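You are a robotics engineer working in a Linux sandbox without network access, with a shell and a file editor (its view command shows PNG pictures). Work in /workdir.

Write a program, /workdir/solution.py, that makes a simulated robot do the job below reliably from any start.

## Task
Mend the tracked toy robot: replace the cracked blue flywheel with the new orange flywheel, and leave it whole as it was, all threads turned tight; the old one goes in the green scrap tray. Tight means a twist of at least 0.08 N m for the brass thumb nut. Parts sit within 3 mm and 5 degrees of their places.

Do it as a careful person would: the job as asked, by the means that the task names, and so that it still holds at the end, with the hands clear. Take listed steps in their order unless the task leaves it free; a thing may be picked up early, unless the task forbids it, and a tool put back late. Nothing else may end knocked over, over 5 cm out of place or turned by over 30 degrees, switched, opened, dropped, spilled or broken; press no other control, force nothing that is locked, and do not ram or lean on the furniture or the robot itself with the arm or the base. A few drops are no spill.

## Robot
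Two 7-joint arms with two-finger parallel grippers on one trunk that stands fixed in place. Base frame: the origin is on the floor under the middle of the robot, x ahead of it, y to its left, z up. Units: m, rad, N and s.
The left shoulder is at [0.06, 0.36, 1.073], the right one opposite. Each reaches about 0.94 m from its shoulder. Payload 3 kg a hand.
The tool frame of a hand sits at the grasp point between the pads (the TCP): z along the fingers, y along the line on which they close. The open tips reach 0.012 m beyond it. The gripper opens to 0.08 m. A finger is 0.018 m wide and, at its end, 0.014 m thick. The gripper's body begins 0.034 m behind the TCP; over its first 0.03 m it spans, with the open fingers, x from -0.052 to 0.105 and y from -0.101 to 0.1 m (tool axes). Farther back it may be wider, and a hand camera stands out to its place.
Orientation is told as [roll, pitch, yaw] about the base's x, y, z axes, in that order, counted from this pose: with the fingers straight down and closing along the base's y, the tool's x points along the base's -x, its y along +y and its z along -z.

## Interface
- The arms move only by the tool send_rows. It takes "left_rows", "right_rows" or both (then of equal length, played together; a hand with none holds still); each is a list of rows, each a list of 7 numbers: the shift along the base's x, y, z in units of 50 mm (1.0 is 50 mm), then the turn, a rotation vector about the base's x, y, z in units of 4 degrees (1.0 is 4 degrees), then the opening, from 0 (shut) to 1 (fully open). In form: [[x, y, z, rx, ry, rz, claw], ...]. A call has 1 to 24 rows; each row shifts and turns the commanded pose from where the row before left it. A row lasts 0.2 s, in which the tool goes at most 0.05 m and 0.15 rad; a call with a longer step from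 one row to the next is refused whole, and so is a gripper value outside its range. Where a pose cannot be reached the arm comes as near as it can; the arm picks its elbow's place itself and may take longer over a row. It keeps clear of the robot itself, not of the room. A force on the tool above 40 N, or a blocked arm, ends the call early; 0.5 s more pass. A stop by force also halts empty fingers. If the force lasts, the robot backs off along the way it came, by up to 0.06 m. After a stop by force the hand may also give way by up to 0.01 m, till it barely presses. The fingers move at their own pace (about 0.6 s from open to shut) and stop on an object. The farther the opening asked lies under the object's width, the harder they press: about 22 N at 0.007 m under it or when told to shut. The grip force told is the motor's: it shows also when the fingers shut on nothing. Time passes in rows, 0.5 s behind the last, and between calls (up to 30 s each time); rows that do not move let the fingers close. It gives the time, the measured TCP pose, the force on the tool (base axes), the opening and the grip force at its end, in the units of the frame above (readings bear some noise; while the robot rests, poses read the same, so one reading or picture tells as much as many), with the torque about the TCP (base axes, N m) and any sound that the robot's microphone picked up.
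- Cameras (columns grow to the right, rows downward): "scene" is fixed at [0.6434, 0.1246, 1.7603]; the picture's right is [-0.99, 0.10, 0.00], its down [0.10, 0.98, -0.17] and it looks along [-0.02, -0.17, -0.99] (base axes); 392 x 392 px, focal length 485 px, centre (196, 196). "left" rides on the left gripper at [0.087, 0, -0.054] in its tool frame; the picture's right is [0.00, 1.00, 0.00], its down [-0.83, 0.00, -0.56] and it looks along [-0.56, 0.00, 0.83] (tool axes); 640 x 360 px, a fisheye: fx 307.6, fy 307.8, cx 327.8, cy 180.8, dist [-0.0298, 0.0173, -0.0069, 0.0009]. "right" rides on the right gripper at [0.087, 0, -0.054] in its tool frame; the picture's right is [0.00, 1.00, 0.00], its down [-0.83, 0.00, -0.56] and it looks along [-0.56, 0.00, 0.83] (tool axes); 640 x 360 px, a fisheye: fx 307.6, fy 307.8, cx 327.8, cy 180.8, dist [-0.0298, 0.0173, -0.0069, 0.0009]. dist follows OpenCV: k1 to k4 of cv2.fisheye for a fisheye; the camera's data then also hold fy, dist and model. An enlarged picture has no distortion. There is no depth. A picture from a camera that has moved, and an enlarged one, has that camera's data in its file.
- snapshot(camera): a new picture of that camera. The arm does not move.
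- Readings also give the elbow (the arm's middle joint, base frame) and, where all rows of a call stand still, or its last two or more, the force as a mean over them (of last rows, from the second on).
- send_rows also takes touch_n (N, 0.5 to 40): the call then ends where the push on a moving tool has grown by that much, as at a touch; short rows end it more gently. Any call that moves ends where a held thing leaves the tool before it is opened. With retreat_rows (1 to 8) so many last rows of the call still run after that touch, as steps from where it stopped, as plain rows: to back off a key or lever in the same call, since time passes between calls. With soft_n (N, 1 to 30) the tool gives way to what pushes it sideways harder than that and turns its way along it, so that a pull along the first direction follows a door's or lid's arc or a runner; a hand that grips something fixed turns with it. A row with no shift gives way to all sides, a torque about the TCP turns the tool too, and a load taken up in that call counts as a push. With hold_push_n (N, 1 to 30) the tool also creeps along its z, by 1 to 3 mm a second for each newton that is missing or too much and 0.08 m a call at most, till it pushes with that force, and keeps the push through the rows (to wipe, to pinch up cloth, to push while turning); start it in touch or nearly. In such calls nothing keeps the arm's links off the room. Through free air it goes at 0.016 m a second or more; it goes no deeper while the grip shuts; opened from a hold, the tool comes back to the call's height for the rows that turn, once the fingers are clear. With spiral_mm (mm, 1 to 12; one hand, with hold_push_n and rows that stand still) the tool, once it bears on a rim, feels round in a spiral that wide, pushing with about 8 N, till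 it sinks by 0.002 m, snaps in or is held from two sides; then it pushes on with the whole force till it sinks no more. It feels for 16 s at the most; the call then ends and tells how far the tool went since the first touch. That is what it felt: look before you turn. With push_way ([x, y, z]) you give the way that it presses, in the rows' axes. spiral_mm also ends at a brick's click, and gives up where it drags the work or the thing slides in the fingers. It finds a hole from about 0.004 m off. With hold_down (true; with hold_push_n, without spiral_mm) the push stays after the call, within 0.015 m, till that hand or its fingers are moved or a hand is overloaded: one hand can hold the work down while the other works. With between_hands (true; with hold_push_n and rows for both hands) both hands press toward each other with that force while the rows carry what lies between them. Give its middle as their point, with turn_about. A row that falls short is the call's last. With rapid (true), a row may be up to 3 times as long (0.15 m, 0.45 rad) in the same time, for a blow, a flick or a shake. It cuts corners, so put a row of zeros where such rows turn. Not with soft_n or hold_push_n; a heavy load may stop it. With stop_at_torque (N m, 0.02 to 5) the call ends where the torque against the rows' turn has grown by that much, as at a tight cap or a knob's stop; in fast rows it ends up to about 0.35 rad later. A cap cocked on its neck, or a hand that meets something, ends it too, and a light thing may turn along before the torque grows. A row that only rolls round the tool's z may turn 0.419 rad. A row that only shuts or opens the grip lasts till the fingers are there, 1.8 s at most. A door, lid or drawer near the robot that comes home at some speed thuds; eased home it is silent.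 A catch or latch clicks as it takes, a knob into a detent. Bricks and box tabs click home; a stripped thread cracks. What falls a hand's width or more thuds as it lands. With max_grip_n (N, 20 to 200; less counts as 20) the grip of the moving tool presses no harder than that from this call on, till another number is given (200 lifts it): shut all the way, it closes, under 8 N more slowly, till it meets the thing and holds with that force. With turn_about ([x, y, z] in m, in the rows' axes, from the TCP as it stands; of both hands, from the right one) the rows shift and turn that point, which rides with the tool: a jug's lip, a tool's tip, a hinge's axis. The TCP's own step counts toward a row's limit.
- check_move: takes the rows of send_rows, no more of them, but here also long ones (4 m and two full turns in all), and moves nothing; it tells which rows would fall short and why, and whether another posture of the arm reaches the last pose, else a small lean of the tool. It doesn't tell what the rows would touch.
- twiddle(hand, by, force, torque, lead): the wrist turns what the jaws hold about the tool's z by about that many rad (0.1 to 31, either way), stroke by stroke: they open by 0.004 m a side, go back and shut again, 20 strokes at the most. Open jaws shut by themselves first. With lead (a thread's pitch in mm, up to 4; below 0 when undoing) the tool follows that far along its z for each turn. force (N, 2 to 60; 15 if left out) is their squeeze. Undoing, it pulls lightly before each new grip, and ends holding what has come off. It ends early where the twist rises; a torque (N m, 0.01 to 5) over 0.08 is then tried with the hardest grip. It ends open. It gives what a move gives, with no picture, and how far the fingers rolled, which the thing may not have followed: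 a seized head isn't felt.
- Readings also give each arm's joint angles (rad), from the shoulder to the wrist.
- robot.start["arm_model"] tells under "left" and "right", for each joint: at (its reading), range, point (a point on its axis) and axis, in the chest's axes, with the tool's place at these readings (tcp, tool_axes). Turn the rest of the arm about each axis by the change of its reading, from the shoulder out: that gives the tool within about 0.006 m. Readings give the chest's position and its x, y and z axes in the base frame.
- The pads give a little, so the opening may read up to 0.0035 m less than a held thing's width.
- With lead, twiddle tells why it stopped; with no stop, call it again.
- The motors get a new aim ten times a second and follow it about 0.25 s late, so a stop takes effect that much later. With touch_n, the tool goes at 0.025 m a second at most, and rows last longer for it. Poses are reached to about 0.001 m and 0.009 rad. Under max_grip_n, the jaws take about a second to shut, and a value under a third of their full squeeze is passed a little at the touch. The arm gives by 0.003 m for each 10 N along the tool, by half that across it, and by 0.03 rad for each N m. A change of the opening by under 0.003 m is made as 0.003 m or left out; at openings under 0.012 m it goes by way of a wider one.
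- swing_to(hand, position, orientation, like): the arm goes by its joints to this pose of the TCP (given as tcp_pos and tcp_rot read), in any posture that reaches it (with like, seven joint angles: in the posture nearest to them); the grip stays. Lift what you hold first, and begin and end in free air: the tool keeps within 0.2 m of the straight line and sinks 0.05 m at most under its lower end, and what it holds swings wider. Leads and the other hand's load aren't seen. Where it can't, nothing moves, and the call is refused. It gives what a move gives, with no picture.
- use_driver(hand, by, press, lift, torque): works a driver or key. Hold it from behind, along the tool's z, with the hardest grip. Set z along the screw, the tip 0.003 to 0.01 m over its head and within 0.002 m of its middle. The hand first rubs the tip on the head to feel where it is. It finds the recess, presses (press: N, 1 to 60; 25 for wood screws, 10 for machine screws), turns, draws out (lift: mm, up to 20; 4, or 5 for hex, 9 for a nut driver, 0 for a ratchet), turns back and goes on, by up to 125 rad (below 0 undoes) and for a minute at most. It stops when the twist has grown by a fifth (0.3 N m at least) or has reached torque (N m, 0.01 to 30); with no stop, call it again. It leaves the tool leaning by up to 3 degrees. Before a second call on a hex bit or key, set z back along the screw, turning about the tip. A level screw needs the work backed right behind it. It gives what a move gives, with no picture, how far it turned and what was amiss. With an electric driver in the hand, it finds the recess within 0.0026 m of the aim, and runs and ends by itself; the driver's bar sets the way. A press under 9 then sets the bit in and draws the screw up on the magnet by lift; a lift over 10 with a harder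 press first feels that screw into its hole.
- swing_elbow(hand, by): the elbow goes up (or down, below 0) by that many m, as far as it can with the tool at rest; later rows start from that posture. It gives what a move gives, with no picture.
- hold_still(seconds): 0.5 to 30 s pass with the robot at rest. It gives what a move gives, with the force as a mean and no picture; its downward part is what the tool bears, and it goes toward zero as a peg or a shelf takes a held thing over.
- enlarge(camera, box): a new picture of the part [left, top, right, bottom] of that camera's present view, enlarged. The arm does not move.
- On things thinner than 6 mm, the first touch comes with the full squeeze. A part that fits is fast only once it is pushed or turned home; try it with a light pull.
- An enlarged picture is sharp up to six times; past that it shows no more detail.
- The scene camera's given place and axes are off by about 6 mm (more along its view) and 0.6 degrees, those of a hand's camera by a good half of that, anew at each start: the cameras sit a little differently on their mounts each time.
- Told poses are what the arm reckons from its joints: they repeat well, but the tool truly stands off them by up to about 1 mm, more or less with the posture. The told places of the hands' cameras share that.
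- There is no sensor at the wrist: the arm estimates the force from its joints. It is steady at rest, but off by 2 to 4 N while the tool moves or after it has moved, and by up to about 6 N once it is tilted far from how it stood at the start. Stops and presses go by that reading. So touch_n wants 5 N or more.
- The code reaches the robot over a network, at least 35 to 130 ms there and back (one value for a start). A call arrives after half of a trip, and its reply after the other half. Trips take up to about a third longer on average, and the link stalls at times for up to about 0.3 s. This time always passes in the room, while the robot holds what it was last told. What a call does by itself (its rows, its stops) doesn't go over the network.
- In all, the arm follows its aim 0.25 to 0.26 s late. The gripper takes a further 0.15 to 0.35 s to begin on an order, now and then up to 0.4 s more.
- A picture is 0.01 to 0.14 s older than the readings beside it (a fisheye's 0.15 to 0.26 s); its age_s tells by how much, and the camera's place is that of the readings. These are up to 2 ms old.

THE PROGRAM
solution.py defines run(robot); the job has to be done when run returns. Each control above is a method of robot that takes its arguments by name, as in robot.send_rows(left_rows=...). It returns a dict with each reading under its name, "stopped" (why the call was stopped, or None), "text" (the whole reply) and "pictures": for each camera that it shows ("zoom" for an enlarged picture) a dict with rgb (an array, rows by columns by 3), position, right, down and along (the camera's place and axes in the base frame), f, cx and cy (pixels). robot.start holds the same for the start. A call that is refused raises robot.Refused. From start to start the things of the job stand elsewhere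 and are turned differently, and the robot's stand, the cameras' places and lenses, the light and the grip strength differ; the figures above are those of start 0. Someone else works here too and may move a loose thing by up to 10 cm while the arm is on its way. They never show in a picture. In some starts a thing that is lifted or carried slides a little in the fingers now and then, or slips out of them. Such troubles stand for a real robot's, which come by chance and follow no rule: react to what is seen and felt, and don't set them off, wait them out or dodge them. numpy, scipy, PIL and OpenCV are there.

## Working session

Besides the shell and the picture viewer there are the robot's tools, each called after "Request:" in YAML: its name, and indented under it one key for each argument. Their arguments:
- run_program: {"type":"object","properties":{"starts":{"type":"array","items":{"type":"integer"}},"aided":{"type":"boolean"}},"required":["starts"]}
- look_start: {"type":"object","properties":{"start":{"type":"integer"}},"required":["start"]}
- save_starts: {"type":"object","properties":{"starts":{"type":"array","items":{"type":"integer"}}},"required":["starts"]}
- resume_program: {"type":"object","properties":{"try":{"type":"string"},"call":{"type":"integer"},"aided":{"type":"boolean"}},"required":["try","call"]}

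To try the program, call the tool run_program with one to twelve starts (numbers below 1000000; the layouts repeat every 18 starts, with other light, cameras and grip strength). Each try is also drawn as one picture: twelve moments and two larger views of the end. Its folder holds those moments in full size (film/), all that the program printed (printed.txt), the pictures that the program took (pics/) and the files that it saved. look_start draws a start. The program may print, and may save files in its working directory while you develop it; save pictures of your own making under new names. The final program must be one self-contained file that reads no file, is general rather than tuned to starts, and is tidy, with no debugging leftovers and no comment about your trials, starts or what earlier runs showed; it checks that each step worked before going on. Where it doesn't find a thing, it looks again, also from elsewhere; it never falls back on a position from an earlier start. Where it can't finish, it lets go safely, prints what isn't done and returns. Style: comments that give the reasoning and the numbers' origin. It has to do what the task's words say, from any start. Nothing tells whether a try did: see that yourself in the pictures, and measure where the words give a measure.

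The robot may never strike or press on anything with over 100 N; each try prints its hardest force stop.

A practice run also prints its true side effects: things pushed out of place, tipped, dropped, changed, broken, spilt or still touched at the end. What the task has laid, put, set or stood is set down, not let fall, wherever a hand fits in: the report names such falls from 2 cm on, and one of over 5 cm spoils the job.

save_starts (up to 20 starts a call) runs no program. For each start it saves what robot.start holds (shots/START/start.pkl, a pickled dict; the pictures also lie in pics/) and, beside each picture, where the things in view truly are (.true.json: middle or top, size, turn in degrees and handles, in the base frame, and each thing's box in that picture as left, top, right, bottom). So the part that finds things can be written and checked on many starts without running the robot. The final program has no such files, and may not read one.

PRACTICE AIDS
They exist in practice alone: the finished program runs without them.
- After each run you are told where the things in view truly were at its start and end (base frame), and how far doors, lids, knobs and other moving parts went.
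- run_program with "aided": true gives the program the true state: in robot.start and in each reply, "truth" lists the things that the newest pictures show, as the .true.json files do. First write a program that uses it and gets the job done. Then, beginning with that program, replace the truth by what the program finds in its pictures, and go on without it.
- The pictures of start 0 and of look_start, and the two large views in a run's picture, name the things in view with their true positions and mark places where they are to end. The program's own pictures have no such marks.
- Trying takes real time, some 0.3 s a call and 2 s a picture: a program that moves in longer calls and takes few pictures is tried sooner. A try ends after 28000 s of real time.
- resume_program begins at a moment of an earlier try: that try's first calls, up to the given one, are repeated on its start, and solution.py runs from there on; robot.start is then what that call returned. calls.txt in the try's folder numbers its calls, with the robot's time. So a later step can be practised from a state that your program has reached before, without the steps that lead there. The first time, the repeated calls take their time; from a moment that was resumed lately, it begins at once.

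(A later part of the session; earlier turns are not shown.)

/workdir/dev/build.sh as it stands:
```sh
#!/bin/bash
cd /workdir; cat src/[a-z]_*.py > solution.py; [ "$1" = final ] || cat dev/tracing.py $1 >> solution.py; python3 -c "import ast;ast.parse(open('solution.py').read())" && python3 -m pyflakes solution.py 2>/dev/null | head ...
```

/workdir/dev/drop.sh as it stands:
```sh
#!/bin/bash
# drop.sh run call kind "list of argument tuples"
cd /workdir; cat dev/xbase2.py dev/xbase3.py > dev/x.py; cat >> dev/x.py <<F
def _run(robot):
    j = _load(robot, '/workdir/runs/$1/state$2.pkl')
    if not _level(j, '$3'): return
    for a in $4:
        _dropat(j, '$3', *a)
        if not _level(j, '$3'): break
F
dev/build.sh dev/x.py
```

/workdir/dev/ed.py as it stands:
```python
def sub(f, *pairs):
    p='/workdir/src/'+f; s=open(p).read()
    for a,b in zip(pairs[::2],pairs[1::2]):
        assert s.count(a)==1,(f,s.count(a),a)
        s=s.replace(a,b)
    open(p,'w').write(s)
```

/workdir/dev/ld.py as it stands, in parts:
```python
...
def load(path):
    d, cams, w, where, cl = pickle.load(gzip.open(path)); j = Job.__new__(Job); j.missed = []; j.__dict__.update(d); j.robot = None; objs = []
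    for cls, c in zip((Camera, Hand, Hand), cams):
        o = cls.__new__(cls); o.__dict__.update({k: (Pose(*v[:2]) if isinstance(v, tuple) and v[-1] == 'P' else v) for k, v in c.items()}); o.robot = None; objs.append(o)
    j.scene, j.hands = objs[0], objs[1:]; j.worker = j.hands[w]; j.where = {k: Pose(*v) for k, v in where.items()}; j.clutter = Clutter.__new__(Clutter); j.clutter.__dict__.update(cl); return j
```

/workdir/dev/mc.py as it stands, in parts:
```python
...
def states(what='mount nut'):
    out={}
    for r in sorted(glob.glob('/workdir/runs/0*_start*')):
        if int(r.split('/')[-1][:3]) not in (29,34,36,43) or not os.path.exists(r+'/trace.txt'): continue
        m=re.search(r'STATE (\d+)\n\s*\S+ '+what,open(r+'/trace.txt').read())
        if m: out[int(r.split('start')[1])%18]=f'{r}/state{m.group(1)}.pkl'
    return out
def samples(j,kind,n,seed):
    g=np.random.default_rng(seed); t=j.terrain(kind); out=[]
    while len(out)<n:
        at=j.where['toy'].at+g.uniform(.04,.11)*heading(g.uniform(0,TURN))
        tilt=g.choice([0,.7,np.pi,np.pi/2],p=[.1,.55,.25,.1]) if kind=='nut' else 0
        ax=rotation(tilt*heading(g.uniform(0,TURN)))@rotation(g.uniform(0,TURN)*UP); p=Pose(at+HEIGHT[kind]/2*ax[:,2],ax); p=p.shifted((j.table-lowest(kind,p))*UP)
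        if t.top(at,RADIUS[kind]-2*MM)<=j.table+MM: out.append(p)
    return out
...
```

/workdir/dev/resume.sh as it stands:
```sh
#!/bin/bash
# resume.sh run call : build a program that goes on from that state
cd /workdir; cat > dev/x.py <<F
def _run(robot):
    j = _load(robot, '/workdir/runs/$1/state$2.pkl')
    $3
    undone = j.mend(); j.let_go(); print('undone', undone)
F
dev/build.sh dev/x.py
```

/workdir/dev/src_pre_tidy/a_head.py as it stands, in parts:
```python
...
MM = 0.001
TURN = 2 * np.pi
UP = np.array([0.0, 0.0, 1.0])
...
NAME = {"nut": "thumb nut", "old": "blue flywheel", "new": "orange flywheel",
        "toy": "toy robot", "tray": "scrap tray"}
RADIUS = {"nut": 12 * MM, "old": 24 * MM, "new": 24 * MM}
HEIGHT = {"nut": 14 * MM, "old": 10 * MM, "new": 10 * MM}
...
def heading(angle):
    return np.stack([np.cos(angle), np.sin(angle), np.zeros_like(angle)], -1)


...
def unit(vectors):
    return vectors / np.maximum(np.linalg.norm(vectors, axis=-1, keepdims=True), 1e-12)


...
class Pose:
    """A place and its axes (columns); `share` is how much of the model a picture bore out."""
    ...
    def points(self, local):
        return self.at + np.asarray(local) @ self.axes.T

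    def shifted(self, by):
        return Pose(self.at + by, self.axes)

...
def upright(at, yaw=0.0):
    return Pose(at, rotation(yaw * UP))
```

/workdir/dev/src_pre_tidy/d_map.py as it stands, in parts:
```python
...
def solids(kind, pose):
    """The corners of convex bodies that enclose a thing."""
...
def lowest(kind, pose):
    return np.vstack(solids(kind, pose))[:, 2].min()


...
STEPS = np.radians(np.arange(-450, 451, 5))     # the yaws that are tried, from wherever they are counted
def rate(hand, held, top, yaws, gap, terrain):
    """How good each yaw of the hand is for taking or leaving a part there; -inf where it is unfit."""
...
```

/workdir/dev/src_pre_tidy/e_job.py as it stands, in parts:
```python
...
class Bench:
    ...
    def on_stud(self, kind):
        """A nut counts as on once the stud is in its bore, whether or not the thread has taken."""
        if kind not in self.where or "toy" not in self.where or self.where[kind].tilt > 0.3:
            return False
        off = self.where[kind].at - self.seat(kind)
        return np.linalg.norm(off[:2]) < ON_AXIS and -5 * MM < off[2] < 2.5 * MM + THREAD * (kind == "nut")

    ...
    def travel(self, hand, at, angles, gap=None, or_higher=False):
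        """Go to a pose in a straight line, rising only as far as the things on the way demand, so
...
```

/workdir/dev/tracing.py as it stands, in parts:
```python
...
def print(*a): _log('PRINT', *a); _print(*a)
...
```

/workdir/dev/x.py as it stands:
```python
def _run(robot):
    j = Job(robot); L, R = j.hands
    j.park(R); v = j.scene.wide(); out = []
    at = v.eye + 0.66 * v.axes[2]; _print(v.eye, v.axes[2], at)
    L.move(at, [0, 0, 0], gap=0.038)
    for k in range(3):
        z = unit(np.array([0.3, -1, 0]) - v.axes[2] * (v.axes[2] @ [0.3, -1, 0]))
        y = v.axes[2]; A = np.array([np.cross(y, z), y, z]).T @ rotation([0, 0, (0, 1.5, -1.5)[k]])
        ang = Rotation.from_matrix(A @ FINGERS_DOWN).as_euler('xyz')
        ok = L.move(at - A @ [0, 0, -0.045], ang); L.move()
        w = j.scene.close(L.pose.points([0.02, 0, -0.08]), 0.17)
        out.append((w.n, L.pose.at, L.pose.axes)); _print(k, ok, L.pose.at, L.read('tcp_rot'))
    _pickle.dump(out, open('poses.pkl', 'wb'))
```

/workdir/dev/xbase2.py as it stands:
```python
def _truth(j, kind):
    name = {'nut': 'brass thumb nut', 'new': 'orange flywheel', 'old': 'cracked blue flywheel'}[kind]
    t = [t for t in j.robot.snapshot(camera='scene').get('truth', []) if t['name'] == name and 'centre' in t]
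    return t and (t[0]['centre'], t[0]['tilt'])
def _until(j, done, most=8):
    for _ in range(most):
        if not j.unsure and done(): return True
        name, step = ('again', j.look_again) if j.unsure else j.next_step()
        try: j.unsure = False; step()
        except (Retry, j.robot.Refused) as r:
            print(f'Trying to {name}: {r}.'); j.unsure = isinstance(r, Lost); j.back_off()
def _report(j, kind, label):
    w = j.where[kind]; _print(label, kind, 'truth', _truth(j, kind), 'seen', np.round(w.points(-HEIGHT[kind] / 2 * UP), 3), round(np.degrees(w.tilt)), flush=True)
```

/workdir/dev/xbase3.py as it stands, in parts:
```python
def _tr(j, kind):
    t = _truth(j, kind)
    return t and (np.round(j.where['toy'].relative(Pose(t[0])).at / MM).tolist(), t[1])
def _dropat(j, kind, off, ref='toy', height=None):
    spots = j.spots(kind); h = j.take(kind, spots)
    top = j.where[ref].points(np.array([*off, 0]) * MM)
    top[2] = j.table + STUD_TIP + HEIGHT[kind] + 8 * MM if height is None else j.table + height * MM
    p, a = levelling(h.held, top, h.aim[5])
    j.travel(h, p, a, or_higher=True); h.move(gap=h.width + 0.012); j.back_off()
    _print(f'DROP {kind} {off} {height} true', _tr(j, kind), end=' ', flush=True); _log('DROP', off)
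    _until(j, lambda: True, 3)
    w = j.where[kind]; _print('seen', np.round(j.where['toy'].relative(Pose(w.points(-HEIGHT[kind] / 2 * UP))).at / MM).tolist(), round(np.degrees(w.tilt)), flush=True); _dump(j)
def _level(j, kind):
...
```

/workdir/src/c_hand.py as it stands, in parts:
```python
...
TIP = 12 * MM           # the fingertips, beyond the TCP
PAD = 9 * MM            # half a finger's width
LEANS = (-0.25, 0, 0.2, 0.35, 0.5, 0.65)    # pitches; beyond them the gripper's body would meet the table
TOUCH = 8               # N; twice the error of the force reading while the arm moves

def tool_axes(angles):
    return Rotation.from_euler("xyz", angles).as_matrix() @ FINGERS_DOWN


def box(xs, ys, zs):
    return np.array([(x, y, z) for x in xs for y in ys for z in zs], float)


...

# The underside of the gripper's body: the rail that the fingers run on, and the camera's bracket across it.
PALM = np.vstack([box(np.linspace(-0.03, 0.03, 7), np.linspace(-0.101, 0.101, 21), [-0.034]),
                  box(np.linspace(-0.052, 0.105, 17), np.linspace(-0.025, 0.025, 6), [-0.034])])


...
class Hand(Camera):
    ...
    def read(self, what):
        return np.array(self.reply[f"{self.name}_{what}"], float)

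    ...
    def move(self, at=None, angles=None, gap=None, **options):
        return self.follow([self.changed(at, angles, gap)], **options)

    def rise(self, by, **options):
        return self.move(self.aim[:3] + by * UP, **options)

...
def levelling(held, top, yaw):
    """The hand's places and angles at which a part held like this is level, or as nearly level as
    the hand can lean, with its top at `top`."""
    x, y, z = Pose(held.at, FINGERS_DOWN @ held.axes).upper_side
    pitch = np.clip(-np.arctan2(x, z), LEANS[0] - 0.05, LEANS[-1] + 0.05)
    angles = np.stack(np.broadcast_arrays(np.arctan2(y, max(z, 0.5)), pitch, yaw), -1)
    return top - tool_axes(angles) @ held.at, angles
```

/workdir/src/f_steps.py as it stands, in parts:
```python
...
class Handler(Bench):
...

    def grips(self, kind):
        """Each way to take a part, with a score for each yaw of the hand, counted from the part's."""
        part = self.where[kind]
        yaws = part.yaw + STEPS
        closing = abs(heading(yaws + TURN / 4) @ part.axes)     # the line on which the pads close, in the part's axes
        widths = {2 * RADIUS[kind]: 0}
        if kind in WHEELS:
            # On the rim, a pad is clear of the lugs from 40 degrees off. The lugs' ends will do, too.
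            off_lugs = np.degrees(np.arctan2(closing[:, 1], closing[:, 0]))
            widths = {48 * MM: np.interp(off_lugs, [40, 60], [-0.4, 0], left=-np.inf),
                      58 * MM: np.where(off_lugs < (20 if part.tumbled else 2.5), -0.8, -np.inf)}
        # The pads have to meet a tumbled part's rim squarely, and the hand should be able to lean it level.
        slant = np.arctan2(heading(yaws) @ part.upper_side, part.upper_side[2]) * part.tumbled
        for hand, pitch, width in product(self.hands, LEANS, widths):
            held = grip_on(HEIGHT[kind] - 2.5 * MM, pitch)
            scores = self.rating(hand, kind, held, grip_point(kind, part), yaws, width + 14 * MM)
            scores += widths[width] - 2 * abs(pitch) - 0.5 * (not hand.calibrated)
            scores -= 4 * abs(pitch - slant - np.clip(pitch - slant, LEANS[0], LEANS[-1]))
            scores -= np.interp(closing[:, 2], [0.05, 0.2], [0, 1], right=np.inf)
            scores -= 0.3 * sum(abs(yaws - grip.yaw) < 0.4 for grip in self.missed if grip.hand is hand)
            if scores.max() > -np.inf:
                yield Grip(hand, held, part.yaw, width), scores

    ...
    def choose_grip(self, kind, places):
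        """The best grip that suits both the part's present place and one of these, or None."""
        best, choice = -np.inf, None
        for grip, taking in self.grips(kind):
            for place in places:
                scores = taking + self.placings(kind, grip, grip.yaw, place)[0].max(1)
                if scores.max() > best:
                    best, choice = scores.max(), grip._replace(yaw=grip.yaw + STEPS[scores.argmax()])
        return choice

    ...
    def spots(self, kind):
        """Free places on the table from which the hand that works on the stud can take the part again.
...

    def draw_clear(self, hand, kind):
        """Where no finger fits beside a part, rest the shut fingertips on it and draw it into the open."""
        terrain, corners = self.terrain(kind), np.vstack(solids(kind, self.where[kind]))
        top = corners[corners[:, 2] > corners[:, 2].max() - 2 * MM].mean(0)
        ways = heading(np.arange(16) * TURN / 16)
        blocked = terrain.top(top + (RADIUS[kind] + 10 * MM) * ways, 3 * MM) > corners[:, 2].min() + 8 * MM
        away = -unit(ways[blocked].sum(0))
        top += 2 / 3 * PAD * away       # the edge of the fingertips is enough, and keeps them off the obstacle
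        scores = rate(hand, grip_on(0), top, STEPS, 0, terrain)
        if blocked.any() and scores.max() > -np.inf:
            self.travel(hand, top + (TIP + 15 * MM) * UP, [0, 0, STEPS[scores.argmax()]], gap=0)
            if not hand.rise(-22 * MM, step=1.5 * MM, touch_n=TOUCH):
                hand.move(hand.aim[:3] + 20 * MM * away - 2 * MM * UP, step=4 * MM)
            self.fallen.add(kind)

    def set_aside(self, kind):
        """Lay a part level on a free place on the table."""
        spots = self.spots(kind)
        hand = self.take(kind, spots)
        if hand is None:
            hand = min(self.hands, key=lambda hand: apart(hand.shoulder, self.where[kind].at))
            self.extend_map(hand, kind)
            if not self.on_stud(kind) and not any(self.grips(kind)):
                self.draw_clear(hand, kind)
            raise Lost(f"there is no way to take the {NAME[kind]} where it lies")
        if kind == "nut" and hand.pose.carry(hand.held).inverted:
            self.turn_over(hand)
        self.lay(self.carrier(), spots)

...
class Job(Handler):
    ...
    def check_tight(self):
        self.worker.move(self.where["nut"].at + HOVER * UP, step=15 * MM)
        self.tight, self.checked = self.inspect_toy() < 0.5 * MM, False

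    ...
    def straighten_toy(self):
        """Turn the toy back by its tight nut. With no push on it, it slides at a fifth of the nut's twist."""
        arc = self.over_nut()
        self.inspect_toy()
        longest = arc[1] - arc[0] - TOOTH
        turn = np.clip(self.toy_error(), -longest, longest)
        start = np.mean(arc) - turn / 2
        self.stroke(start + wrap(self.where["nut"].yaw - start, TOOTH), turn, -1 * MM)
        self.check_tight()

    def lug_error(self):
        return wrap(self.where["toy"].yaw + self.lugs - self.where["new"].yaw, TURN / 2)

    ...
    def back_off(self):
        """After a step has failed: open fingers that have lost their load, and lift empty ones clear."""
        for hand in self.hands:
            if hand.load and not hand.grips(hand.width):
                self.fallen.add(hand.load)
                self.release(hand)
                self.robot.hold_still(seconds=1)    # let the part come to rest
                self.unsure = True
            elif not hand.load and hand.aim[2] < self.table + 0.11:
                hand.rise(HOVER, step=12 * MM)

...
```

```bash
cd /workdir; python3 - <<'E'
exec(open('dev/ed.py').read())
sub('c_hand.py',
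'''# The underside of the gripper's body: the rail that the fingers run on, and the camera's bracket across it.
PALM = np.vstack([box(np.linspace(-0.03, 0.03, 7), np.linspace(-0.101, 0.101, 21), [-0.034]),
                  box(np.linspace(-0.052, 0.105, 17), np.linspace(-0.025, 0.025, 6), [-0.034])])
''','''def underside(xs, ys, z):
    """Points under 10 mm apart on a rectangle that is given in mm."""
    return MM * box(*(np.linspace(low, high, (high - low) // 10 + 2) for low, high in (xs, ys)), [z])


# The gripper's body, measured in pictures of it: the rail that the fingers run on, the block behind
# it, the camera in front, the camera's arm, and the wrist.
PALM = np.vstack([underside((-20, 20), (-101, 101), -34), underside((-52, -28), (-18, 18), -45),
                  underside((80, 105), (-14, 14), -49), underside((28, 72), (-9, 9), -60),
                  underside((-44, 44), (-44, 44), -90)])
''',
'''LEANS = (-0.25, 0, 0.2, 0.35, 0.5, 0.65)    # pitches; beyond them the gripper's body would meet the table
''','''LEANS = (-0.4, -0.25, 0, 0.2, 0.35, 0.5, 0.65)  # pitches at which the gripper's body stays 20 mm over the table
''')
s=open('src/f_steps.py').read()
a=s.index('    def draw_clear('); b=s.index('    def set_aside(')
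s=s[:a]+'''    def drags(self, kind):
        """The shifts by which a part can slide without meeting anything, each with its merit."""
        part, terrain = self.where[kind], self.terrain(kind)
        middle, foot = part.points(-HEIGHT[kind] / 2 * UP), lowest(kind, part)
        for way in heading(np.arange(16) * TURN / 16):
            # Drawn toward its high side, a tilted nut rocks back onto its collar.
            rights = kind == "nut" and part.tilt < 1 and way @ part.axes[:, 2] < -0.5
            for shift in (way * length for length in (18 * MM, 30 * MM, 45 * MM)):
                free = [terrain.top(middle + shift, RADIUS[kind] + k * 8 * MM - 3 * MM) < foot + 8 * MM for k in range(5)]
                if not free[0]:
                    break
                after = upright(part.at + shift) if rights else part.shifted(shift)
                yield shift, 3 * any(self.grips(kind, after)) + 0.3 * sum(free) + rights

    def draw_clear(self, kind):
        """Where the fingers do not fit round a part, rest their shut tips on it and draw it into the open."""
        terrain, corners = self.terrain(kind), np.vstack(solids(kind, self.where[kind]))
        top = corners[corners[:, 2] > corners[:, 2].max() - 2 * MM].mean(0)
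        best, choice = -np.inf, None
        for hand, pitch, (shift, merit) in product(self.hands, LEANS, self.drags(kind)):
            touch = Pose([-PAD * np.sign(pitch), 0, TIP], tool_axes([0, pitch, 0]).T)   # the tips' lowest edge
            scores = np.mean([rate(hand, touch, top + k * shift, STEPS, 0, terrain) for k in (0, 0.5, 1)], 0)
            scores += merit - 2 * abs(pitch) - 0.5 * (not hand.calibrated)
            if scores.max() > best:
                best, choice = scores.max(), (hand, shift, *levelling(touch, top, STEPS[scores.argmax()]))
        if choice:
            hand, shift, at, angles = choice
            self.travel(hand, at + 15 * MM * UP, angles, gap=0)
            if not hand.rise(-22 * MM, step=1.5 * MM, touch_n=TOUCH):
                hand.move(hand.aim[:3] + shift - 2 * MM * UP, step=4 * MM)
            self.fallen.add(kind)

'''+s[b:]
open('src/f_steps.py','w').write(s)
sub('f_steps.py',
'''            if not self.on_stud(kind) and not any(self.grips(kind)):
                self.draw_clear(hand, kind)
''','''            if not self.on_stud(kind) and not self.choose_grip(kind, self.spots(kind)):
                self.draw_clear(kind)
''',
'''    def grips(self, kind):
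        """Each way to take a part, with a score for each yaw of the hand, counted from the part's."""
        part = self.where[kind]
''','''    def grips(self, kind, part):
        """Each way to take a part in this pose, with a score for each yaw of the hand, counted from the part's."""
''',
'''in self.grips(kind):''','''in self.grips(kind, self.where[kind]):''')
E
cat > dev/t24.py <<'E'
exec(open('/workdir/dev/mc.py').read())
class Stop(Exception): pass
def one(a):
    k,path=a; j=load(path); res=[]; ts=[0]
    log=[]
    j.travel=lambda h,at,ang,**k: (log.append((h.name,ang)), setattr(h,'aim',np.r_[at,ang,0]))
    for h in j.hands:
        h.rise=lambda *a,**k: False
        h.move=lambda at,h=h,**k: log.append((at-h.aim[:3])*[1,1,0])
    for p in samples(j,'nut',24,k):
        j.where['nut']=p
        for n in range(5):
            if j.choose_grip('nut',j.spots('nut')[:3]): break
            log.clear(); t=time.time(); j.draw_clear('nut'); ts.append(time.time()-t)
            if not log: n=9; break
            q=j.where['nut']; s=log[1]
            j.where['nut']=upright([*(q.at+s)[:2],j.table+.014]) if q.tilt<1 and unit(s)@q.axes[:,2]<-.5 else q.shifted(s)
        res.append(n)
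    return k,j.where['toy'].at[:2],res,round(max(ts),1)
R=Pool(os.cpu_count()).map(one,sorted(states().items()))
for r in R: print(*r)
print(Counter(sum([r[2] for r in R],[])))
E
time python3 dev/t24.py
```

```text
0 [ 0.821 -0.132] [0, 0, 9, 2, 9, 0, 0, 1, 1, 0, 9, 9, 0, 9, 0, 0, 9, 1, 0, 9, 9, 1, 1, 0] 2.9
1 [0.613 0.021] [1, 0, 1, 0, 0, 0, 0, 1, 0, 1, 0, 0, 0, 0, 1, 0, 1, 1, 0, 0, 0, 0, 0, 0] 5.3
2 [0.541 0.094] [0, 0, 1, 0, 0, 0, 1, 0, 0, 0, 0, 0, 0, 0, 1, 0, 0, 1, 0, 0, 0, 0, 0, 0] 4.7
3 [ 0.718 -0.02 ] [0, 0, 0, 9, 0, 9, 9, 1, 0, 0, 0, 0, 0, 1, 0, 1, 9, 0, 1, 0, 1, 0, 0, 0] 3.0
4 [0.72  0.021] [0, 1, 0, 0, 0, 1, 1, 0, 1, 1, 1, 1, 0, 1, 1, 0, 1, 1, 0, 1, 0, 0, 1, 0] 4.9
5 [0.648 0.039] [1, 0, 0, 0, 0, 0, 1, 0, 1, 1, 1, 0, 0, 0, 1, 0, 0, 0, 1, 1, 0, 0, 0, 0] 4.9
6 [0.598 0.144] [0, 1, 0, 0, 0, 0, 1, 0, 0, 0, 0, 0, 1, 0, 0, 0, 0, 1, 0, 1, 0, 0, 0, 0] 5.0
7 [0.755 0.016] [9, 9, 0, 0, 9, 9, 0, 0, 0, 9, 1, 1, 9, 1, 0, 9, 0, 9, 0, 9, 1, 1, 1, 0] 4.3
8 [0.704 0.051] [1, 0, 0, 0, 0, 0, 0, 0, 1, 0, 0, 1, 1, 0, 0, 0, 0, 0, 1, 0, 0, 0, 1, 0] 3.9
9 [0.741 0.111] [0, 1, 0, 0, 0, 0, 1, 0, 0, 0, 0, 0, 0, 0, 0, 0, 1, 0, 1, 0, 0, 1, 2, 1] 2.8
10 [ 0.709 -0.031] [0, 0, 0, 1, 1, 0, 1, 0, 0, 1, 1, 1, 1, 0, 0, 1, 0, 1, 2, 0, 0, 0, 1, 0] 4.6
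11 [0.604 0.091] [0, 0, 0, 0, 0, 0, 0, 0, 0, 0, 1, 0, 0, 9, 0, 0, 0, 0, 1, 1, 0, 1, 0, 0] 4.8
12 [ 0.683 -0.009] [1, 2, 0, 0, 9, 1, 0, 0, 0, 0, 1, 0, 0, 0, 0, 1, 1, 1, 0, 0, 0, 0, 0, 1] 5.7
13 [ 0.656 -0.03 ] [0, 0, 0, 0, 1, 0, 0, 0, 0, 0, 0, 0, 0, 1, 0, 0, 1, 1, 0, 1, 1, 0, 0, 0] 5.1
14 [0.755 0.058] [0, 0, 0, 1, 9, 1, 1, 0, 0, 1, 0, 0, 0, 2, 1, 0, 1, 1, 0, 1, 1, 0, 1, 0] 4.2
15 [0.744 0.026] [0, 1, 0, 1, 0, 0, 0, 1, 0, 0, 0, 1, 0, 0, 0, 1, 0, 0, 0, 0, 1, 1, 0, 0] 4.3
16 [0.557 0.074] [0, 0, 0, 1, 0, 0, 0, 1, 0, 0, 1, 0, 0, 0, 1, 0, 1, 1, 0, 0, 0, 0, 1, 1] 5.4
17 [0.723 0.017] [0, 0, 1, 1, 0, 0, 0, 1, 0, 0, 0, 0, 0, 0, 0, 0, 0, 1, 1, 0, 0, 1, 1, 0] 5.1
Counter({0: 279, 1: 124, 9: 24, 2: 5})
real	4m17.331s
user	8m17.445s
sys	0m0.140s
```

```bash
cd /workdir; dev/resume.sh 043_start187 215
```

```text
2022 solution.py
```

Request:
resume_program:
  try: "043_start187"
  call: 215
  aided: true

```text
start 187: the program ran to its end; ended at 737 s after 261 calls; force stops 0; side effects: none; picture: runs/046_start187/film.png
truly, at the start (base frame, m): tracked toy robot middle [0.755, 0.016, 0.833], turned -126.0 degrees; orange flywheel middle [0.624, 0.008, 0.805], turned -139.0 degrees; brass thumb nut middle [0.757, 0.02, 0.863], turned -126.0 degrees; cracked blue flywheel middle [0.757, 0.02, 0.851], turned -126.0 degrees; green scrap tray top [0.69, -0.13, 0.804], turned -87.0 degrees; green scrap tray middle [0.69, -0.13, 0.813], turned -87.0 degrees
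truly, at the end (base frame, m): tracked toy robot middle [0.749, 0.017, 0.833], turned -139.0 degrees; orange flywheel middle [0.752, 0.021, 0.851], turned -140.0 degrees; brass thumb nut middle [0.752, 0.02, 0.863], turned 53.0 degrees; cracked blue flywheel middle [0.691, -0.131, 0.809], turned -104.0 degrees; green scrap tray top [0.69, -0.13, 0.804], turned -87.0 degrees
truly, parts that move: red score dial turns from 0 (shut) to 200 (open) degrees: 0 at the start, 0 to 0 on the way, 0 at the end; blue score dial turns from 0 (shut) to 200 (open) degrees: 0 at the start, 0 to 0 on the way, 0 at the end; white flipper toy robot rear wheels turns from 0 (shut) to 360 (open) degrees: -0 at the start, -0 to -0 on the way, -0 at the end; grey scoop of the white robot turns from 0 (shut) to 70 (open) degrees: -0 at the start, -0 to -0 on the way, -0 at the end; white flipper toy robot front wheels turns from 0 (shut) to 360 (open) degrees: -0 at the start, -0 to -0 on the way, -0 at the end
Trying to lay the thumb nut level again: there is no way to take the thumb nut where it lies.
Trying to put the nut back on: the left hand was stopped on its way.
Trying to put the nut back on: the left hand was stopped on its way.
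undone None
```

```bash
cd /workdir; grep -v "find \|fit_flat\|^ *[0-9.]* *->\|camera\|           fit\| wheel \|stroke\|FIRM" runs/046_start187/trace.txt | cut -c1-200 | head -90
```

```text
 330.6 STATE 0
 330.6 set_aside nut
 330.6   take nut [Place([0.634, -0.002, 0.815]) Place([0.634, 0.013, 0.815]) Place([0.634, -0.017, 0.815])]
 330.6     look_closely nut
 340.3       fit pic1 nut <[0.8102, -0.0153, 0.8165] yaw -0.1 tilt 39.7 s 0.88> off [-0.1, 0.1, 0.7]
 340.3     choose_grip nut [Place([0.634, -0.002, 0.815]) Place([0.634, 0.013, 0.815]) Place([0.634, -0.017, 0.815])] -> None
 340.3   extend_map right nut
 340.3     calibrate right nut
 391.4   choose_grip nut [Place([0.634, -0.002, 0.815]) Place([0.634, 0.013, 0.815]) Place([0.634, -0.017, 0.815])] -> None
 391.4   draw_clear nut
 405.3     STOP right stopped in row 15 (right hand): the force on the tool changed by as much as goal [ 0.816  -0.0236  0.8303  0.     -0.25    0.0873  0.    ] at [ 0.8175 -0.024   0.837 ] F [1.  1.8
 408.3 PRINT Trying to lay the thumb nut level again: there is no way to take the thumb nut where it lies.
 408.3 back_off
 409.7 find_all
 414.7     fit pic21 nut <[0.8099, -0.0252, 0.8174] yaw -0.7 tilt 38.1 s 0.29> off [-0.2, -9.9, 0.9]
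 414.7     TUMBLED pic21 nut <[0.8097, -0.0253, 0.8181] yaw -0.0 tilt 0.5 s 0.70> 0.8s
 414.7 STATE 43
 414.7 mount nut
 414.7   take nut [Place([0.755, 0.016, 0.871])]
 414.7     look_closely nut
 425.3       fit pic24 nut <[0.8101, -0.0232, 0.8139] yaw -0.2 tilt 0.1 s 0.86> off [-0.2, 2.5, -1.1]
 425.3       TUMBLED pic24 nut <[0.8101, -0.0232, 0.8139] yaw -0.2 tilt 0.1 s 0.86> 3.0s
 425.3     choose_grip nut [Place([0.755, 0.016, 0.871])] -> None
 425.3   set_aside nut
 425.3     take nut [Place([0.634, -0.002, 0.815]) Place([0.634, 0.013, 0.815]) Place([0.634, -0.017, 0.815])]
 425.3       choose_grip nut [Place([0.634, -0.002, 0.815]) Place([0.634, 0.013, 0.815]) Place([0.634, -0.017, 0.815])] -> Grip(right lean -0.25 yaw -0.09 w 0.024)
 425.3       close_on nut Grip(right lean -0.25 yaw -0.09 w 0.024)
 436.8         fit pic25 nut <[0.8098, -0.0229, 0.8142] yaw -0.1 tilt 0.3 s 0.90> off [-0.3, 0.3, -0.8]
 440.4         fit pic26 nut <[0.8103, -0.0241, 0.814] yaw -0.2 tilt 0.2 s 0.58> off [0.5, -1.2, -1.0]
 443.3       fit pic27 nut <[0.8099, -0.023, 0.8215] yaw 0.7 tilt 1.6 s 0.84> off [-0.6, 1.1, -1.1]
 443.3     lay right [Place([0.634, -0.002, 0.815]) Place([0.634, 0.013, 0.815]) Place([0.634, -0.017, 0.815])]
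 443.3       choose_place right [Place([0.634, -0.002, 0.816]) Place([0.634, 0.013, 0.816]) Place([0.634, -0.017, 0.816])] -> [Place([0.634, -0.002, 0.816]) -0.0907]
 449.1       fit pic28 nut <[0.6344, -0.0014, 0.8271] yaw 0.8 tilt 0.2 s 0.93> off [0.2, 0.0, 0.2]
 453.6       STOP right stopped in row 9 (right hand): the force on the tool changed by as much as  goal [ 0.6335 -0.0012  0.8097 -0.0212 -0.2444 -0.0907  0.    ] at [ 0.6341 -0.0009  0.8158] F [ 0.3 
 453.6       lower_onto right [0.6341, -0.0015, 0.8155] -> True
 453.6       release right
 456.6       fit pic29 nut <[0.6346, -0.001, 0.8135] yaw 0.8 tilt 0.3 s 0.89> off [-0.1, 0.2, -0.1]
 456.6 STATE 63
 456.6 mount nut
 456.6   take nut [Place([0.755, 0.016, 0.871])]
 456.6     choose_grip nut [Place([0.755, 0.016, 0.871])] -> Grip(left lean 0.00 yaw -0.68 w 0.024)
 456.6     close_on nut Grip(left lean 0.00 yaw -0.68 w 0.024)
 466.6       fit pic30 nut <[0.6348, -0.0027, 0.8151] yaw 1.2 tilt 0.2 s 0.91> off [0.2, -1.7, 0.1]
 470.2       fit pic31 nut <[0.6347, -0.0022, 0.815] yaw 1.1 tilt 0.2 s 0.89> off [-0.0, 0.5, -0.2]
 473.1     fit pic32 nut <[0.6347, -0.0024, 0.8223] yaw 1.1 tilt 0.0 s 0.91> off [0.1, -0.4, 0.2]
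 473.1   choose_place left [Place([0.755, 0.016, 0.871])] -> [Place([0.755, 0.016, 0.871]) -0.5977]
 475.0   STOP left stopped in row 6 (left hand): the held thing left the tool; the commanded p goal [ 0.7561  0.0161  0.9058  0.0018 -0.0033 -0.5977  0.    ] at [0.6783 0.0037 0.8561] F [-1.2  0.4 -0.
 475.0 PRINT Trying to put the nut back on: the left hand was stopped on its way.
 475.0 back_off
 475.0   release left
 477.9 find_all
 483.5     fit pic36 nut <[0.6653, 0.0048, 0.8533] yaw 3.5 tilt 1.1 s 0.18> off [-12.3, 0.8, -1.1]
 483.5     TUMBLED pic36 nut <[0.6643, 0.002, 0.8197] yaw -3.4 tilt 5.5 s 0.64> 0.9s
 483.5 STATE 83
 483.5 mount nut
 483.5   take nut [Place([0.755, 0.016, 0.871])]
 483.5     look_closely nut
 490.4       fit pic39 nut <[0.6639, 0.0018, 0.8153] yaw -3.3 tilt 0.1 s 0.93> off [-0.6, 0.2, -0.3]
 490.4     choose_grip nut [Place([0.755, 0.016, 0.871])] -> Grip(left lean 0.00 yaw -0.67 w 0.024)
 490.4     close_on nut Grip(left lean 0.00 yaw -0.67 w 0.024)
 494.5       fit pic40 nut <[0.6638, 0.0021, 0.8151] yaw -3.2 tilt 0.1 s 0.92> off [-0.1, 0.3, -0.2]
 498.1       fit pic41 nut <[0.6635, 0.002, 0.8149] yaw -3.3 tilt 0.1 s 0.90> off [-0.4, -0.1, -0.2]
 501.0     fit pic42 nut <[0.6636, 0.002, 0.8234] yaw -2.3 tilt 1.7 s 0.94> off [-0.0, -0.2, 0.1]
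 501.0   choose_place left [Place([0.755, 0.016, 0.871])] -> [Place([0.755, 0.016, 0.871]) -0.6684]
 502.5   STOP left stopped in row 4 (left hand): the held thing left the tool; the commanded p goal [ 0.7553  0.0161  0.9043  0.0307  0.0003 -0.6684  0.    ] at [0.6804 0.0048 0.8538] F [-3.   0.2 -0.
 502.5 PRINT Trying to put the nut back on: the left hand was stopped on its way.
 502.5 back_off
 502.5   release left
 505.1 find_all
 510.6     fit pic46 nut <[0.6705, 0.0032, 0.8545] yaw -3.6 tilt 0.8 s 0.13> off [-9.9, -1.8, 0.9]
 510.6     TUMBLED pic46 nut <[0.6641, 0.0031, 0.8222] yaw 2.4 tilt 10.9 s 0.55> 0.8s
 510.6     fit pic47 nut <[0.6643, 0.0027, 0.8179] yaw 2.2 tilt 1.3 s 0.61> off [1.3, -1.8, -18.1]
 510.6     TUMBLED pic47 nut <[0.6643, 0.0026, 0.8167] yaw 2.2 tilt 4.7 s 0.68> 0.9s
 510.6 STATE 105
 510.6 mount nut
 510.6   take nut [Place([0.755, 0.016, 0.871])]
 510.6     look_closely nut
 518.6       fit pic50 nut <[0.6642, 0.0026, 0.8153] yaw 2.2 tilt 0.1 s 0.92> off [-0.1, 0.2, 0.2]
 518.6     choose_grip nut [Place([0.755, 0.016, 0.871])] -> Grip(left lean 0.00 yaw -0.66 w 0.024)
 518.6     close_on nut Grip(left lean 0.00 yaw -0.66 w 0.024)
 522.8       fit pic51 nut <[0.6636, 0.0032, 0.8153] yaw 2.3 tilt 0.1 s 0.93> off [-0.6, 0.6, -0.0]
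 526.5       fit pic52 nut <[0.6633, 0.0032, 0.8149] yaw 2.3 tilt 0.1 s 0.90> off [-0.4, -0.1, -0.4]
 529.3     fit pic53 nut <[0.6632, 0.003, 0.8229] yaw 2.2 tilt 0.1 s 0.92> off [0.3, -0.2, 0.3]
 529.3   choose_place left [Place([0.755, 0.016, 0.871])] -> [Place([0.755, 0.016, 0.871]) -0.6589]
 533.0   inspect_stud left -> [0.7552, 0.0165, 0.8677]
 533.0   fit pic55 nut <[0.7553, 0.017, 0.9042] yaw 2.1 tilt 0.1 s 0.91> off [0.4, 0.2, -0.3]
 540.2   fit pic56 nut <[0.7546, 0.0162, 0.8771] yaw 2.2 tilt 0.1 s 0.92> off [-0.3, -0.2, -0.2]
 542.3   STOP left stopped in row 6 (left hand): the force on the tool changed by as much as w goal [ 0.7553  0.0167  0.8701  0.005   0.0023 -0.6589  0.    ] at [0.755  0.0162 0.8781] F [-2.   1.3 -0.
 542.3   lower_onto left [0.7552, 0.0165, 0.8771] -> True
 542.3   release left
```

```bash
cd /workdir/runs/043_start185; n=$(grep -n " tighten" trace.txt | head -1 | cut -d: -f1); sed -n "$((n-12)),\$p" trace.txt | grep -v "find \|^ *[0-9.]* *->\|camera\|           fit\| wheel " | cut -c1-230 | head -100
```

```text
 242.2     fit pic56 nut <[0.7061, -0.0296, 0.8225] yaw -33.0 tilt 0.3 s 0.90> off [0.7, 0.5, -0.4]
 242.2   choose_place left [Place([0.648, 0.039, 0.871])] -> [Place([0.648, 0.039, 0.871]) -3.8710]
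 246.1   inspect_stud left -> [0.6483, 0.038, 0.8672]
 246.1   fit pic58 nut <[0.6481, 0.0396, 0.9037] yaw -32.9 tilt 0.3 s 0.92> off [0.1, 0.0, 0.2]
 249.9   fit pic59 nut <[0.6484, 0.038, 0.8763] yaw -33.0 tilt 0.3 s 0.92> off [-0.1, 0.1, -0.2]
 251.5   STOP left stopped in row 4 (left hand): the force on the tool changed by as much as w goal [ 0.6476  0.0383  0.8678  0.001   0.0002 -3.871   0.    ] at [0.6473 0.0387 0.8755] F [ 0.7 -1.7 -1.3] gap 0.0227
 251.5   lower_onto left [0.6483, 0.038, 0.8766] -> True
 251.5   release left
 254.5   fit pic60 nut <[0.648, 0.0374, 0.8778] yaw -33.0 tilt 0.4 s 0.90> off [-0.4, -0.6, 1.5]
 254.5 STATE 165
 254.5 tighten
 260.1   over_nut -> [-3.7520 0.9980]
 260.1   fit pic61 nut <[0.6481, 0.0383, 0.8766] yaw -33.0 tilt 0.2 s 0.83> off [0.1, 0.9, -1.2]
 260.1   nut_rise -> 0.0061
 260.1   spin [-3.7520 0.9980] -2.2500
 285.9   fit pic62 nut <[0.6471, 0.0376, 0.8742] yaw -28.0 tilt 0.3 s 0.79> off [-1.0, -0.8, -0.1]
 285.9   nut_rise -> 0.0038
 285.9   spin [-3.7520 0.9980] -2.2500
 312.0   fit pic63 nut <[0.6478, 0.0365, 0.8723] yaw -27.6 tilt 0.2 s 0.82> off [0.7, -1.0, 0.3]
 312.0   nut_rise -> 0.0018
 312.0   spin [-3.7520 0.9980] -1.3244
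 329.0   fit pic64 nut <[0.6476, 0.0363, 0.871] yaw -24.0 tilt 0.2 s 0.84> off [-0.2, -0.2, 0.1]
 329.0   nut_rise -> 0.0006
 329.0   fit pic65 nut <[0.6477, 0.0363, 0.871] yaw -24.0 tilt 0.2 s 0.83> off [0.1, -0.1, -0.0]
 329.0   nut_rise -> 0.0007
 329.0   fit_flat pic66 toy <[0.6475, 0.0362, 0.8674] yaw -153.6 tilt 0.0 s 0.78> off [-0.1, -0.1, -0.2]
 335.0   stroke -79 -22 press 9.1 F 15
 335.0   fit pic67 nut <[0.6475, 0.0377, 0.8709] yaw -31.1 tilt 0.3 s 0.82> off [-0.2, 1.4, -0.0]
 335.0   nut_rise -> 0.0004
 335.0   fit_flat pic68 toy <[0.6476, 0.038, 0.8674] yaw -154.9 tilt 0.0 s 0.92> off [0.2, 0.2, -0.2]
 335.0   FIRM moved True dragged 1.2
 339.8   stroke -71 -22 press 8.8 F 15
 339.8   fit pic69 nut <[0.6476, 0.0383, 0.8708] yaw -39.0 tilt 0.3 s 0.81> off [0.2, 0.6, -0.0]
 339.8   nut_rise -> 0.0001
 339.8   fit_flat pic70 toy <[0.6474, 0.0382, 0.8673] yaw -154.9 tilt 0.0 s 0.90> off [-0.1, -0.2, -0.3]
 339.8   FIRM moved True dragged 0.0
 344.7   stroke -64 -22 press 8.7 F 16
 344.7   fit pic71 nut <[0.6477, 0.038, 0.871] yaw -45.2 tilt 0.4 s 0.82> off [0.1, -0.4, 0.2]
 344.7   nut_rise -> 0.0001
 344.7   fit_flat pic72 toy <[0.6477, 0.0378, 0.8672] yaw -155.0 tilt 0.0 s 0.91> off [-0.0, -0.2, -0.4]
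 344.7   FIRM moved True dragged 0.1
 349.7   stroke -56 -22 press 8.4 F 10
 349.7   fit pic73 nut <[0.6471, 0.0386, 0.8708] yaw -41.8 tilt 0.5 s 0.78> off [-0.6, 0.7, -0.2]
 349.7   nut_rise -> 0.0001
 349.7   fit_flat pic74 toy <[0.6473, 0.0388, 0.8671] yaw -155.1 tilt 0.0 s 0.91> off [0.3, 0.1, -0.5]
 349.7   FIRM moved True dragged 0.1
 352.9   STOP left stopped in row 2 (left hand): the force on the tool passed its limit at 40  goal [ 0.6471  0.0386  0.8626  0.      0.     -1.7697  0.    ] at [0.6484 0.0374 0.8706] F [ 1.6 -0.3 -0.8] gap 0.0226
 354.3 PRINT Trying to tighten the nut: the hand was stopped while it turned the nut.
 354.3 back_off
 355.6 find_all
 359.2     fit_flat pic76 toy <[0.6487, 0.0377, 0.8676] yaw -163.5 tilt 0.0 s 0.91> off [1.6, -1.0, -0.0]
 359.2     fit_flat pic tray <[0.6909, -0.1299, 0.8012] yaw 2.9 tilt 0.0 s 0.80> off [0.8, -0.1, 0.2]
 359.2     fit pic78 nut <[0.6484, 0.0377, 0.8705] yaw -40.5 tilt 0.8 s 0.86> off [1.3, -1.0, -0.2]
 359.2 STATE 227
 359.2 tighten
 363.8   over_nut -> [-3.7511 0.9989]
 363.8   fit pic81 nut <[0.6484, 0.0381, 0.8711] yaw -40.6 tilt 0.4 s 0.84> off [-0.0, 0.4, 0.5]
 363.8   nut_rise -> 0.0001
 363.8   fit pic82 nut <[0.6483, 0.0379, 0.8708] yaw -40.7 tilt 0.4 s 0.82> off [-0.1, -0.2, -0.3]
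 363.8   nut_rise -> 0.0001
 363.8   fit_flat pic83 toy <[0.6483, 0.0381, 0.8674] yaw -164.0 tilt 0.0 s 0.80> off [-0.2, 0.2, -0.2]
 369.4   stroke -79 -22 press 9.7 F 13
 369.4   fit pic84 nut <[0.6495, 0.039, 0.8707] yaw -47.4 tilt 0.3 s 0.80> off [1.2, 1.0, -0.0]
 369.4   nut_rise -> -0.0000
 369.4   fit_flat pic85 toy <[0.6494, 0.0389, 0.867] yaw -170.5 tilt 0.0 s 0.90> off [-0.3, -0.1, -0.6]
 369.4   FIRM moved False dragged 6.5
 374.3   stroke -71 -22 press 11.1 F 12
 374.3   fit pic86 nut <[0.6501, 0.0408, 0.8706] yaw -52.6 tilt 0.4 s 0.80> off [0.6, 1.9, -0.0]
 374.3   nut_rise -> 0.0002
 374.3   fit_flat pic87 toy <[0.65, 0.04, 0.867] yaw 168.5 tilt 0.0 s 0.90> off [-0.4, -0.8, -0.6]
 374.3   FIRM moved False dragged 21.0
 376.1   fit pic88 nut <[0.6495, 0.0414, 0.8704] yaw -52.5 tilt 0.4 s 0.81> off [-0.6, 0.6, -0.3]
 376.1   nut_rise -> 0.0001
 376.1   fit_flat pic89 toy <[0.6504, 0.0406, 0.8672] yaw 169.4 tilt 0.0 s 0.83> off [0.6, -0.9, -0.3]
 376.1 STATE 244
 376.1 straighten_toy
 378.1   over_nut -> [-3.7455 1.0045]
 378.1   fit pic90 nut <[0.6498, 0.0406, 0.8706] yaw -52.6 tilt 0.4 s 0.83> off [0.3, -0.8, 0.3]
 378.1   nut_rise -> 0.0000
 378.1   fit_flat pic91 toy <[0.6501, 0.0409, 0.8673] yaw 169.4 tilt 0.0 s 0.86> off [0.0, 0.3, -0.3]
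 385.7   stroke -98 46 press -1.0 F -2
 386.8   fit pic92 nut <[0.65, 0.0407, 0.8717] yaw -52.3 tilt 0.2 s 0.86> off [0.2, 0.1, 0.9]
 386.8   nut_rise -> 0.0002
 386.8   fit_flat pic93 toy <[0.6536, 0.0373, 0.8676] yaw -154.9 tilt 0.0 s 0.27> off [3.3, -3.4, 0.0]
 388.6   fit_flat pic94 toy <[0.6494, 0.0364, 0.8676] yaw -156.0 tilt 0.0 s 0.28> off [-0.8, -4.4, 0.0]
 388.6 PRINT Trying to turn the toy back: the toy's heading cannot be made out.
 388.6 back_off
 388.6 find_all
 392.0     fit_flat pic96 toy <[0.6512, 0.0333, 0.8676] yaw -155.9 tilt 0.0 s 0.29> off [0.9, -7.4, 0.0]
 392.0     fit_flat pic97 toy <[0.6502, 0.0409, 0.8677] yaw -145.1 tilt 0.0 s 0.94> off [-0.8, 0.4, 0.1]
 392.0     fit_flat pic tray <[0.6908, -0.1299, 0.8013] yaw 2.9 tilt 0.0 s 0.80> off [-0.0, 0.0, 0.1]
 392.0     fit pic99 nut <[0.6505, 0.0407, 0.8685] yaw -52.0 tilt 0.7 s 0.84> off [0.6, 0.0, -3.2]
 392.0 STATE 263
 392.0 lug_error -> -0.0403
 392.0 last_look
 392.0   find_all
 392.0       fit_flat pic103 toy <[0.6502, 0.0409, 0.8677] yaw -145.1 tilt 0.0 s 0.94> off [-0.0, -0.0, 0.1]
 392.0       fit_flat pic tray <[0.6908, -0.1299, 0.8015] yaw 2.9 tilt 0.0 s 0.80> off [-0.0, 0.0, 0.1]
 392.0       fit pic105 nut <[0.6505, 0.0407, 0.8685] yaw -52.0 tilt 0.6 s 0.83> off [0.6, -0.2, -2.2]
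 392.0 STATE 269
```

```bash
cd /workdir; python3 - <<'E'
exec(open('dev/ed.py').read())
sub('f_steps.py',
'''turn, -1 * MM)
        self.check_tight()
''','''turn, -1 * MM)
        for kind in ("toy", "new"):
            self.where[kind] = upright(self.where[kind].at, self.where[kind].yaw + turn)
        self.check_tight()
''',
'''                self.fallen.add(hand.load)
''','''                print(f"The {NAME[hand.load]} has slipped out of the fingers.")
                self.fallen.add(hand.load)
''',
'''                free = [terrain.top(middle + shift, RADIUS[kind] + k * 8 * MM - 3 * MM) < foot + 8 * MM for k in range(5)]
''','''                free = [terrain.top(middle + shift, RADIUS[kind] + margin * MM) < foot + 8 * MM
                        for margin in (-3, 5, 13, 21, 29)]
''')
E
grep -A1 STATE runs/043_start184/trace.txt | grep -v "^--" | cut -c1-80 | head -12
```

```text
  59.9 STATE 36
  59.9 remove_nut
 181.1 STATE 102
 181.1 scrap_old
 242.4 STATE 140
 242.4 mount new 3.1491
 279.6 STATE 165
 279.6 mount nut
 305.7 STATE 187
 305.7 tighten
 427.4 STATE 266
 427.4 lug_error -> 0.0469
```

```bash
cd /workdir; python3 - <<'E'
exec(open('dev/ed.py').read())
sub('f_steps.py',
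'''        for kind in ("toy", "new"):
            self.where[kind] = upright(self.where[kind].at, self.where[kind].yaw + turn)
''','''        self.where["toy"] = upright(self.where["toy"].at, self.where["toy"].yaw + turn)
''')
E
dev/drop.sh 043_start184 165 nut "[((0,8),'toy',103),((-30,5),),((5,6),'toy',103),((20,22),),((-22,22),),((45,5),),((-7,3),'toy',103),((0,36),)]"
```

```text
2063 solution.py
```

Request:
resume_program:
  try: "043_start184"
  call: 165
  aided: true

```text
start 184: the program ran to its end; ended at 1845 s after 754 calls; force stops 0; side effects: flywheel nut on the floor; picture: runs/047_start184/film.png
truly, at the start (base frame, m): tracked toy robot middle [0.717, 0.019, 0.833], turned -132.0 degrees; orange flywheel middle [0.799, 0.185, 0.805], turned -160.0 degrees; brass thumb nut middle [0.72, 0.022, 0.863], turned -132.0 degrees; cracked blue flywheel middle [0.72, 0.022, 0.851], turned -132.0 degrees; green scrap tray top [0.74, -0.13, 0.804], turned -87.0 degrees; green scrap tray middle [0.74, -0.13, 0.813], turned -87.0 degrees
truly, at the end (base frame, m): tracked toy robot middle [0.718, 0.017, 0.833], turned -118.0 degrees; orange flywheel middle [0.719, 0.021, 0.851], turned -122.0 degrees; cracked blue flywheel middle [0.74, -0.13, 0.809], turned -118.0 degrees; green scrap tray top [0.74, -0.13, 0.804], turned -87.0 degrees
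truly, parts that move: red score dial turns from 0 (shut) to 200 (open) degrees: 0 at the start, 0 to 0 on the way, 0 at the end; blue score dial turns from 0 (shut) to 200 (open) degrees: 0 at the start, 0 to 0 on the way, 0 at the end; white flipper toy robot rear wheels turns from 0 (shut) to 360 (open) degrees: -0 at the start, -0 to -0 on the way, -0 at the end; white flipper toy robot front wheels turns from 0 (shut) to 360 (open) degrees: -0 at the start, -0 to -0 on the way, -0 at the end; grey scoop of the white robot turns from 0 (shut) to 70 (open) degrees: -0 at the start, -0 to -0 on the way, -0 at the end
   ok ([-111.0, -65.0, -59.0], 0)
The thumb nut has slipped out of the fingers.
DROP nut (0, 8) 103 true ([1314.0, 628.0, -857.0], 19) Trying to again: the thumb nut is nowhere to be seen.
Trying to again: the thumb nut is nowhere to be seen.
Trying to again: the thumb nut is nowhere to be seen.
seen [1.0, 8.0, 29.0] 0
   - the thumb nut is nowhere to be seen.
   - the thumb nut is nowhere to be seen.
   - the thumb nut is nowhere to be seen.
   - the thumb nut is nowhere to be seen.
   - the thumb nut is nowhere to be seen.
   - the thumb nut is nowhere to be seen.
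   - the thumb nut is nowhere to be seen.
   - the thumb nut is nowhere to be seen.
   FAILED ([1319.0, 622.0, -859.0], 0)
```

```bash
cd /workdir; python3 - <<'E'
s=open('dev/xbase3.py').read()
s=s.replace("    _until(j, lambda: True, 3)\n","    if not _tr(j, kind) or _tr(j, kind)[0][2] < -200: raise SystemError('floor or hidden')\n    _until(j, lambda: True, 3)\n").replace("if not _tr(j, kind) or _tr","if _tr(j, kind) and _tr")
open('dev/xbase3.py','w').write(s)
E
dev/drop.sh 043_start184 165 nut "[((-30,5),),((20,22),),((-22,22),),((45,5),),((0,36),),((0,14),),((-7,3),'toy',103),((5,6),'toy',103)]"
```

```text
2064 solution.py
```

Request:
resume_program:
  try: "043_start184"
  call: 165
  aided: true

```text
start 184: the program ran to its end; ended at 500 s after 121 calls; force stops 0; side effects: none; picture: runs/048_start184/film.png
truly, at the start (base frame, m): tracked toy robot middle [0.717, 0.019, 0.833], turned -132.0 degrees; orange flywheel middle [0.799, 0.185, 0.805], turned -160.0 degrees; brass thumb nut middle [0.72, 0.022, 0.863], turned -132.0 degrees; cracked blue flywheel middle [0.72, 0.022, 0.851], turned -132.0 degrees; green scrap tray top [0.74, -0.13, 0.804], turned -87.0 degrees; green scrap tray middle [0.74, -0.13, 0.813], turned -87.0 degrees
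truly, at the end (base frame, m): tracked toy robot middle [0.718, 0.017, 0.833], turned -118.0 degrees; orange flywheel middle [0.72, 0.021, 0.851], turned -116.0 degrees; brass thumb nut middle [0.759, 0.065, 0.812], turned 165.0 degrees; cracked blue flywheel middle [0.74, -0.13, 0.809], turned -118.0 degrees; green scrap tray top [0.74, -0.13, 0.804], turned -87.0 degrees
truly, parts that move: red score dial turns from 0 (shut) to 200 (open) degrees: 0 at the start, 0 to 0 on the way, 0 at the end; blue score dial turns from 0 (shut) to 200 (open) degrees: 0 at the start, 0 to 0 on the way, 0 at the end; white flipper toy robot rear wheels turns from 0 (shut) to 360 (open) degrees: -0 at the start, -0 to -0 on the way, -0 at the end; grey scoop of the white robot turns from 0 (shut) to 70 (open) degrees: -0 at the start, -0 to -0 on the way, -0 at the end; white flipper toy robot front wheels turns from 0 (shut) to 360 (open) degrees: -0 at the start, -0 to -0 on the way, -0 at the end
   ok ([-111.0, -65.0, -59.0], 0)
The thumb nut has slipped out of the fingers.
DROP nut (-30, 5) None true ([-57.0, 13.0, -54.0], 90) seen [-57.0, 16.0, -55.0] 91
   - there is no way to take the thumb nut where it lies.
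   - there is no way to take the thumb nut where it lies.
   - there is no way to take the thumb nut where it lies.
   - there is no way to take the thumb nut where it lies.
   FAILED ([-57.0, 13.0, -54.0], 90)
```

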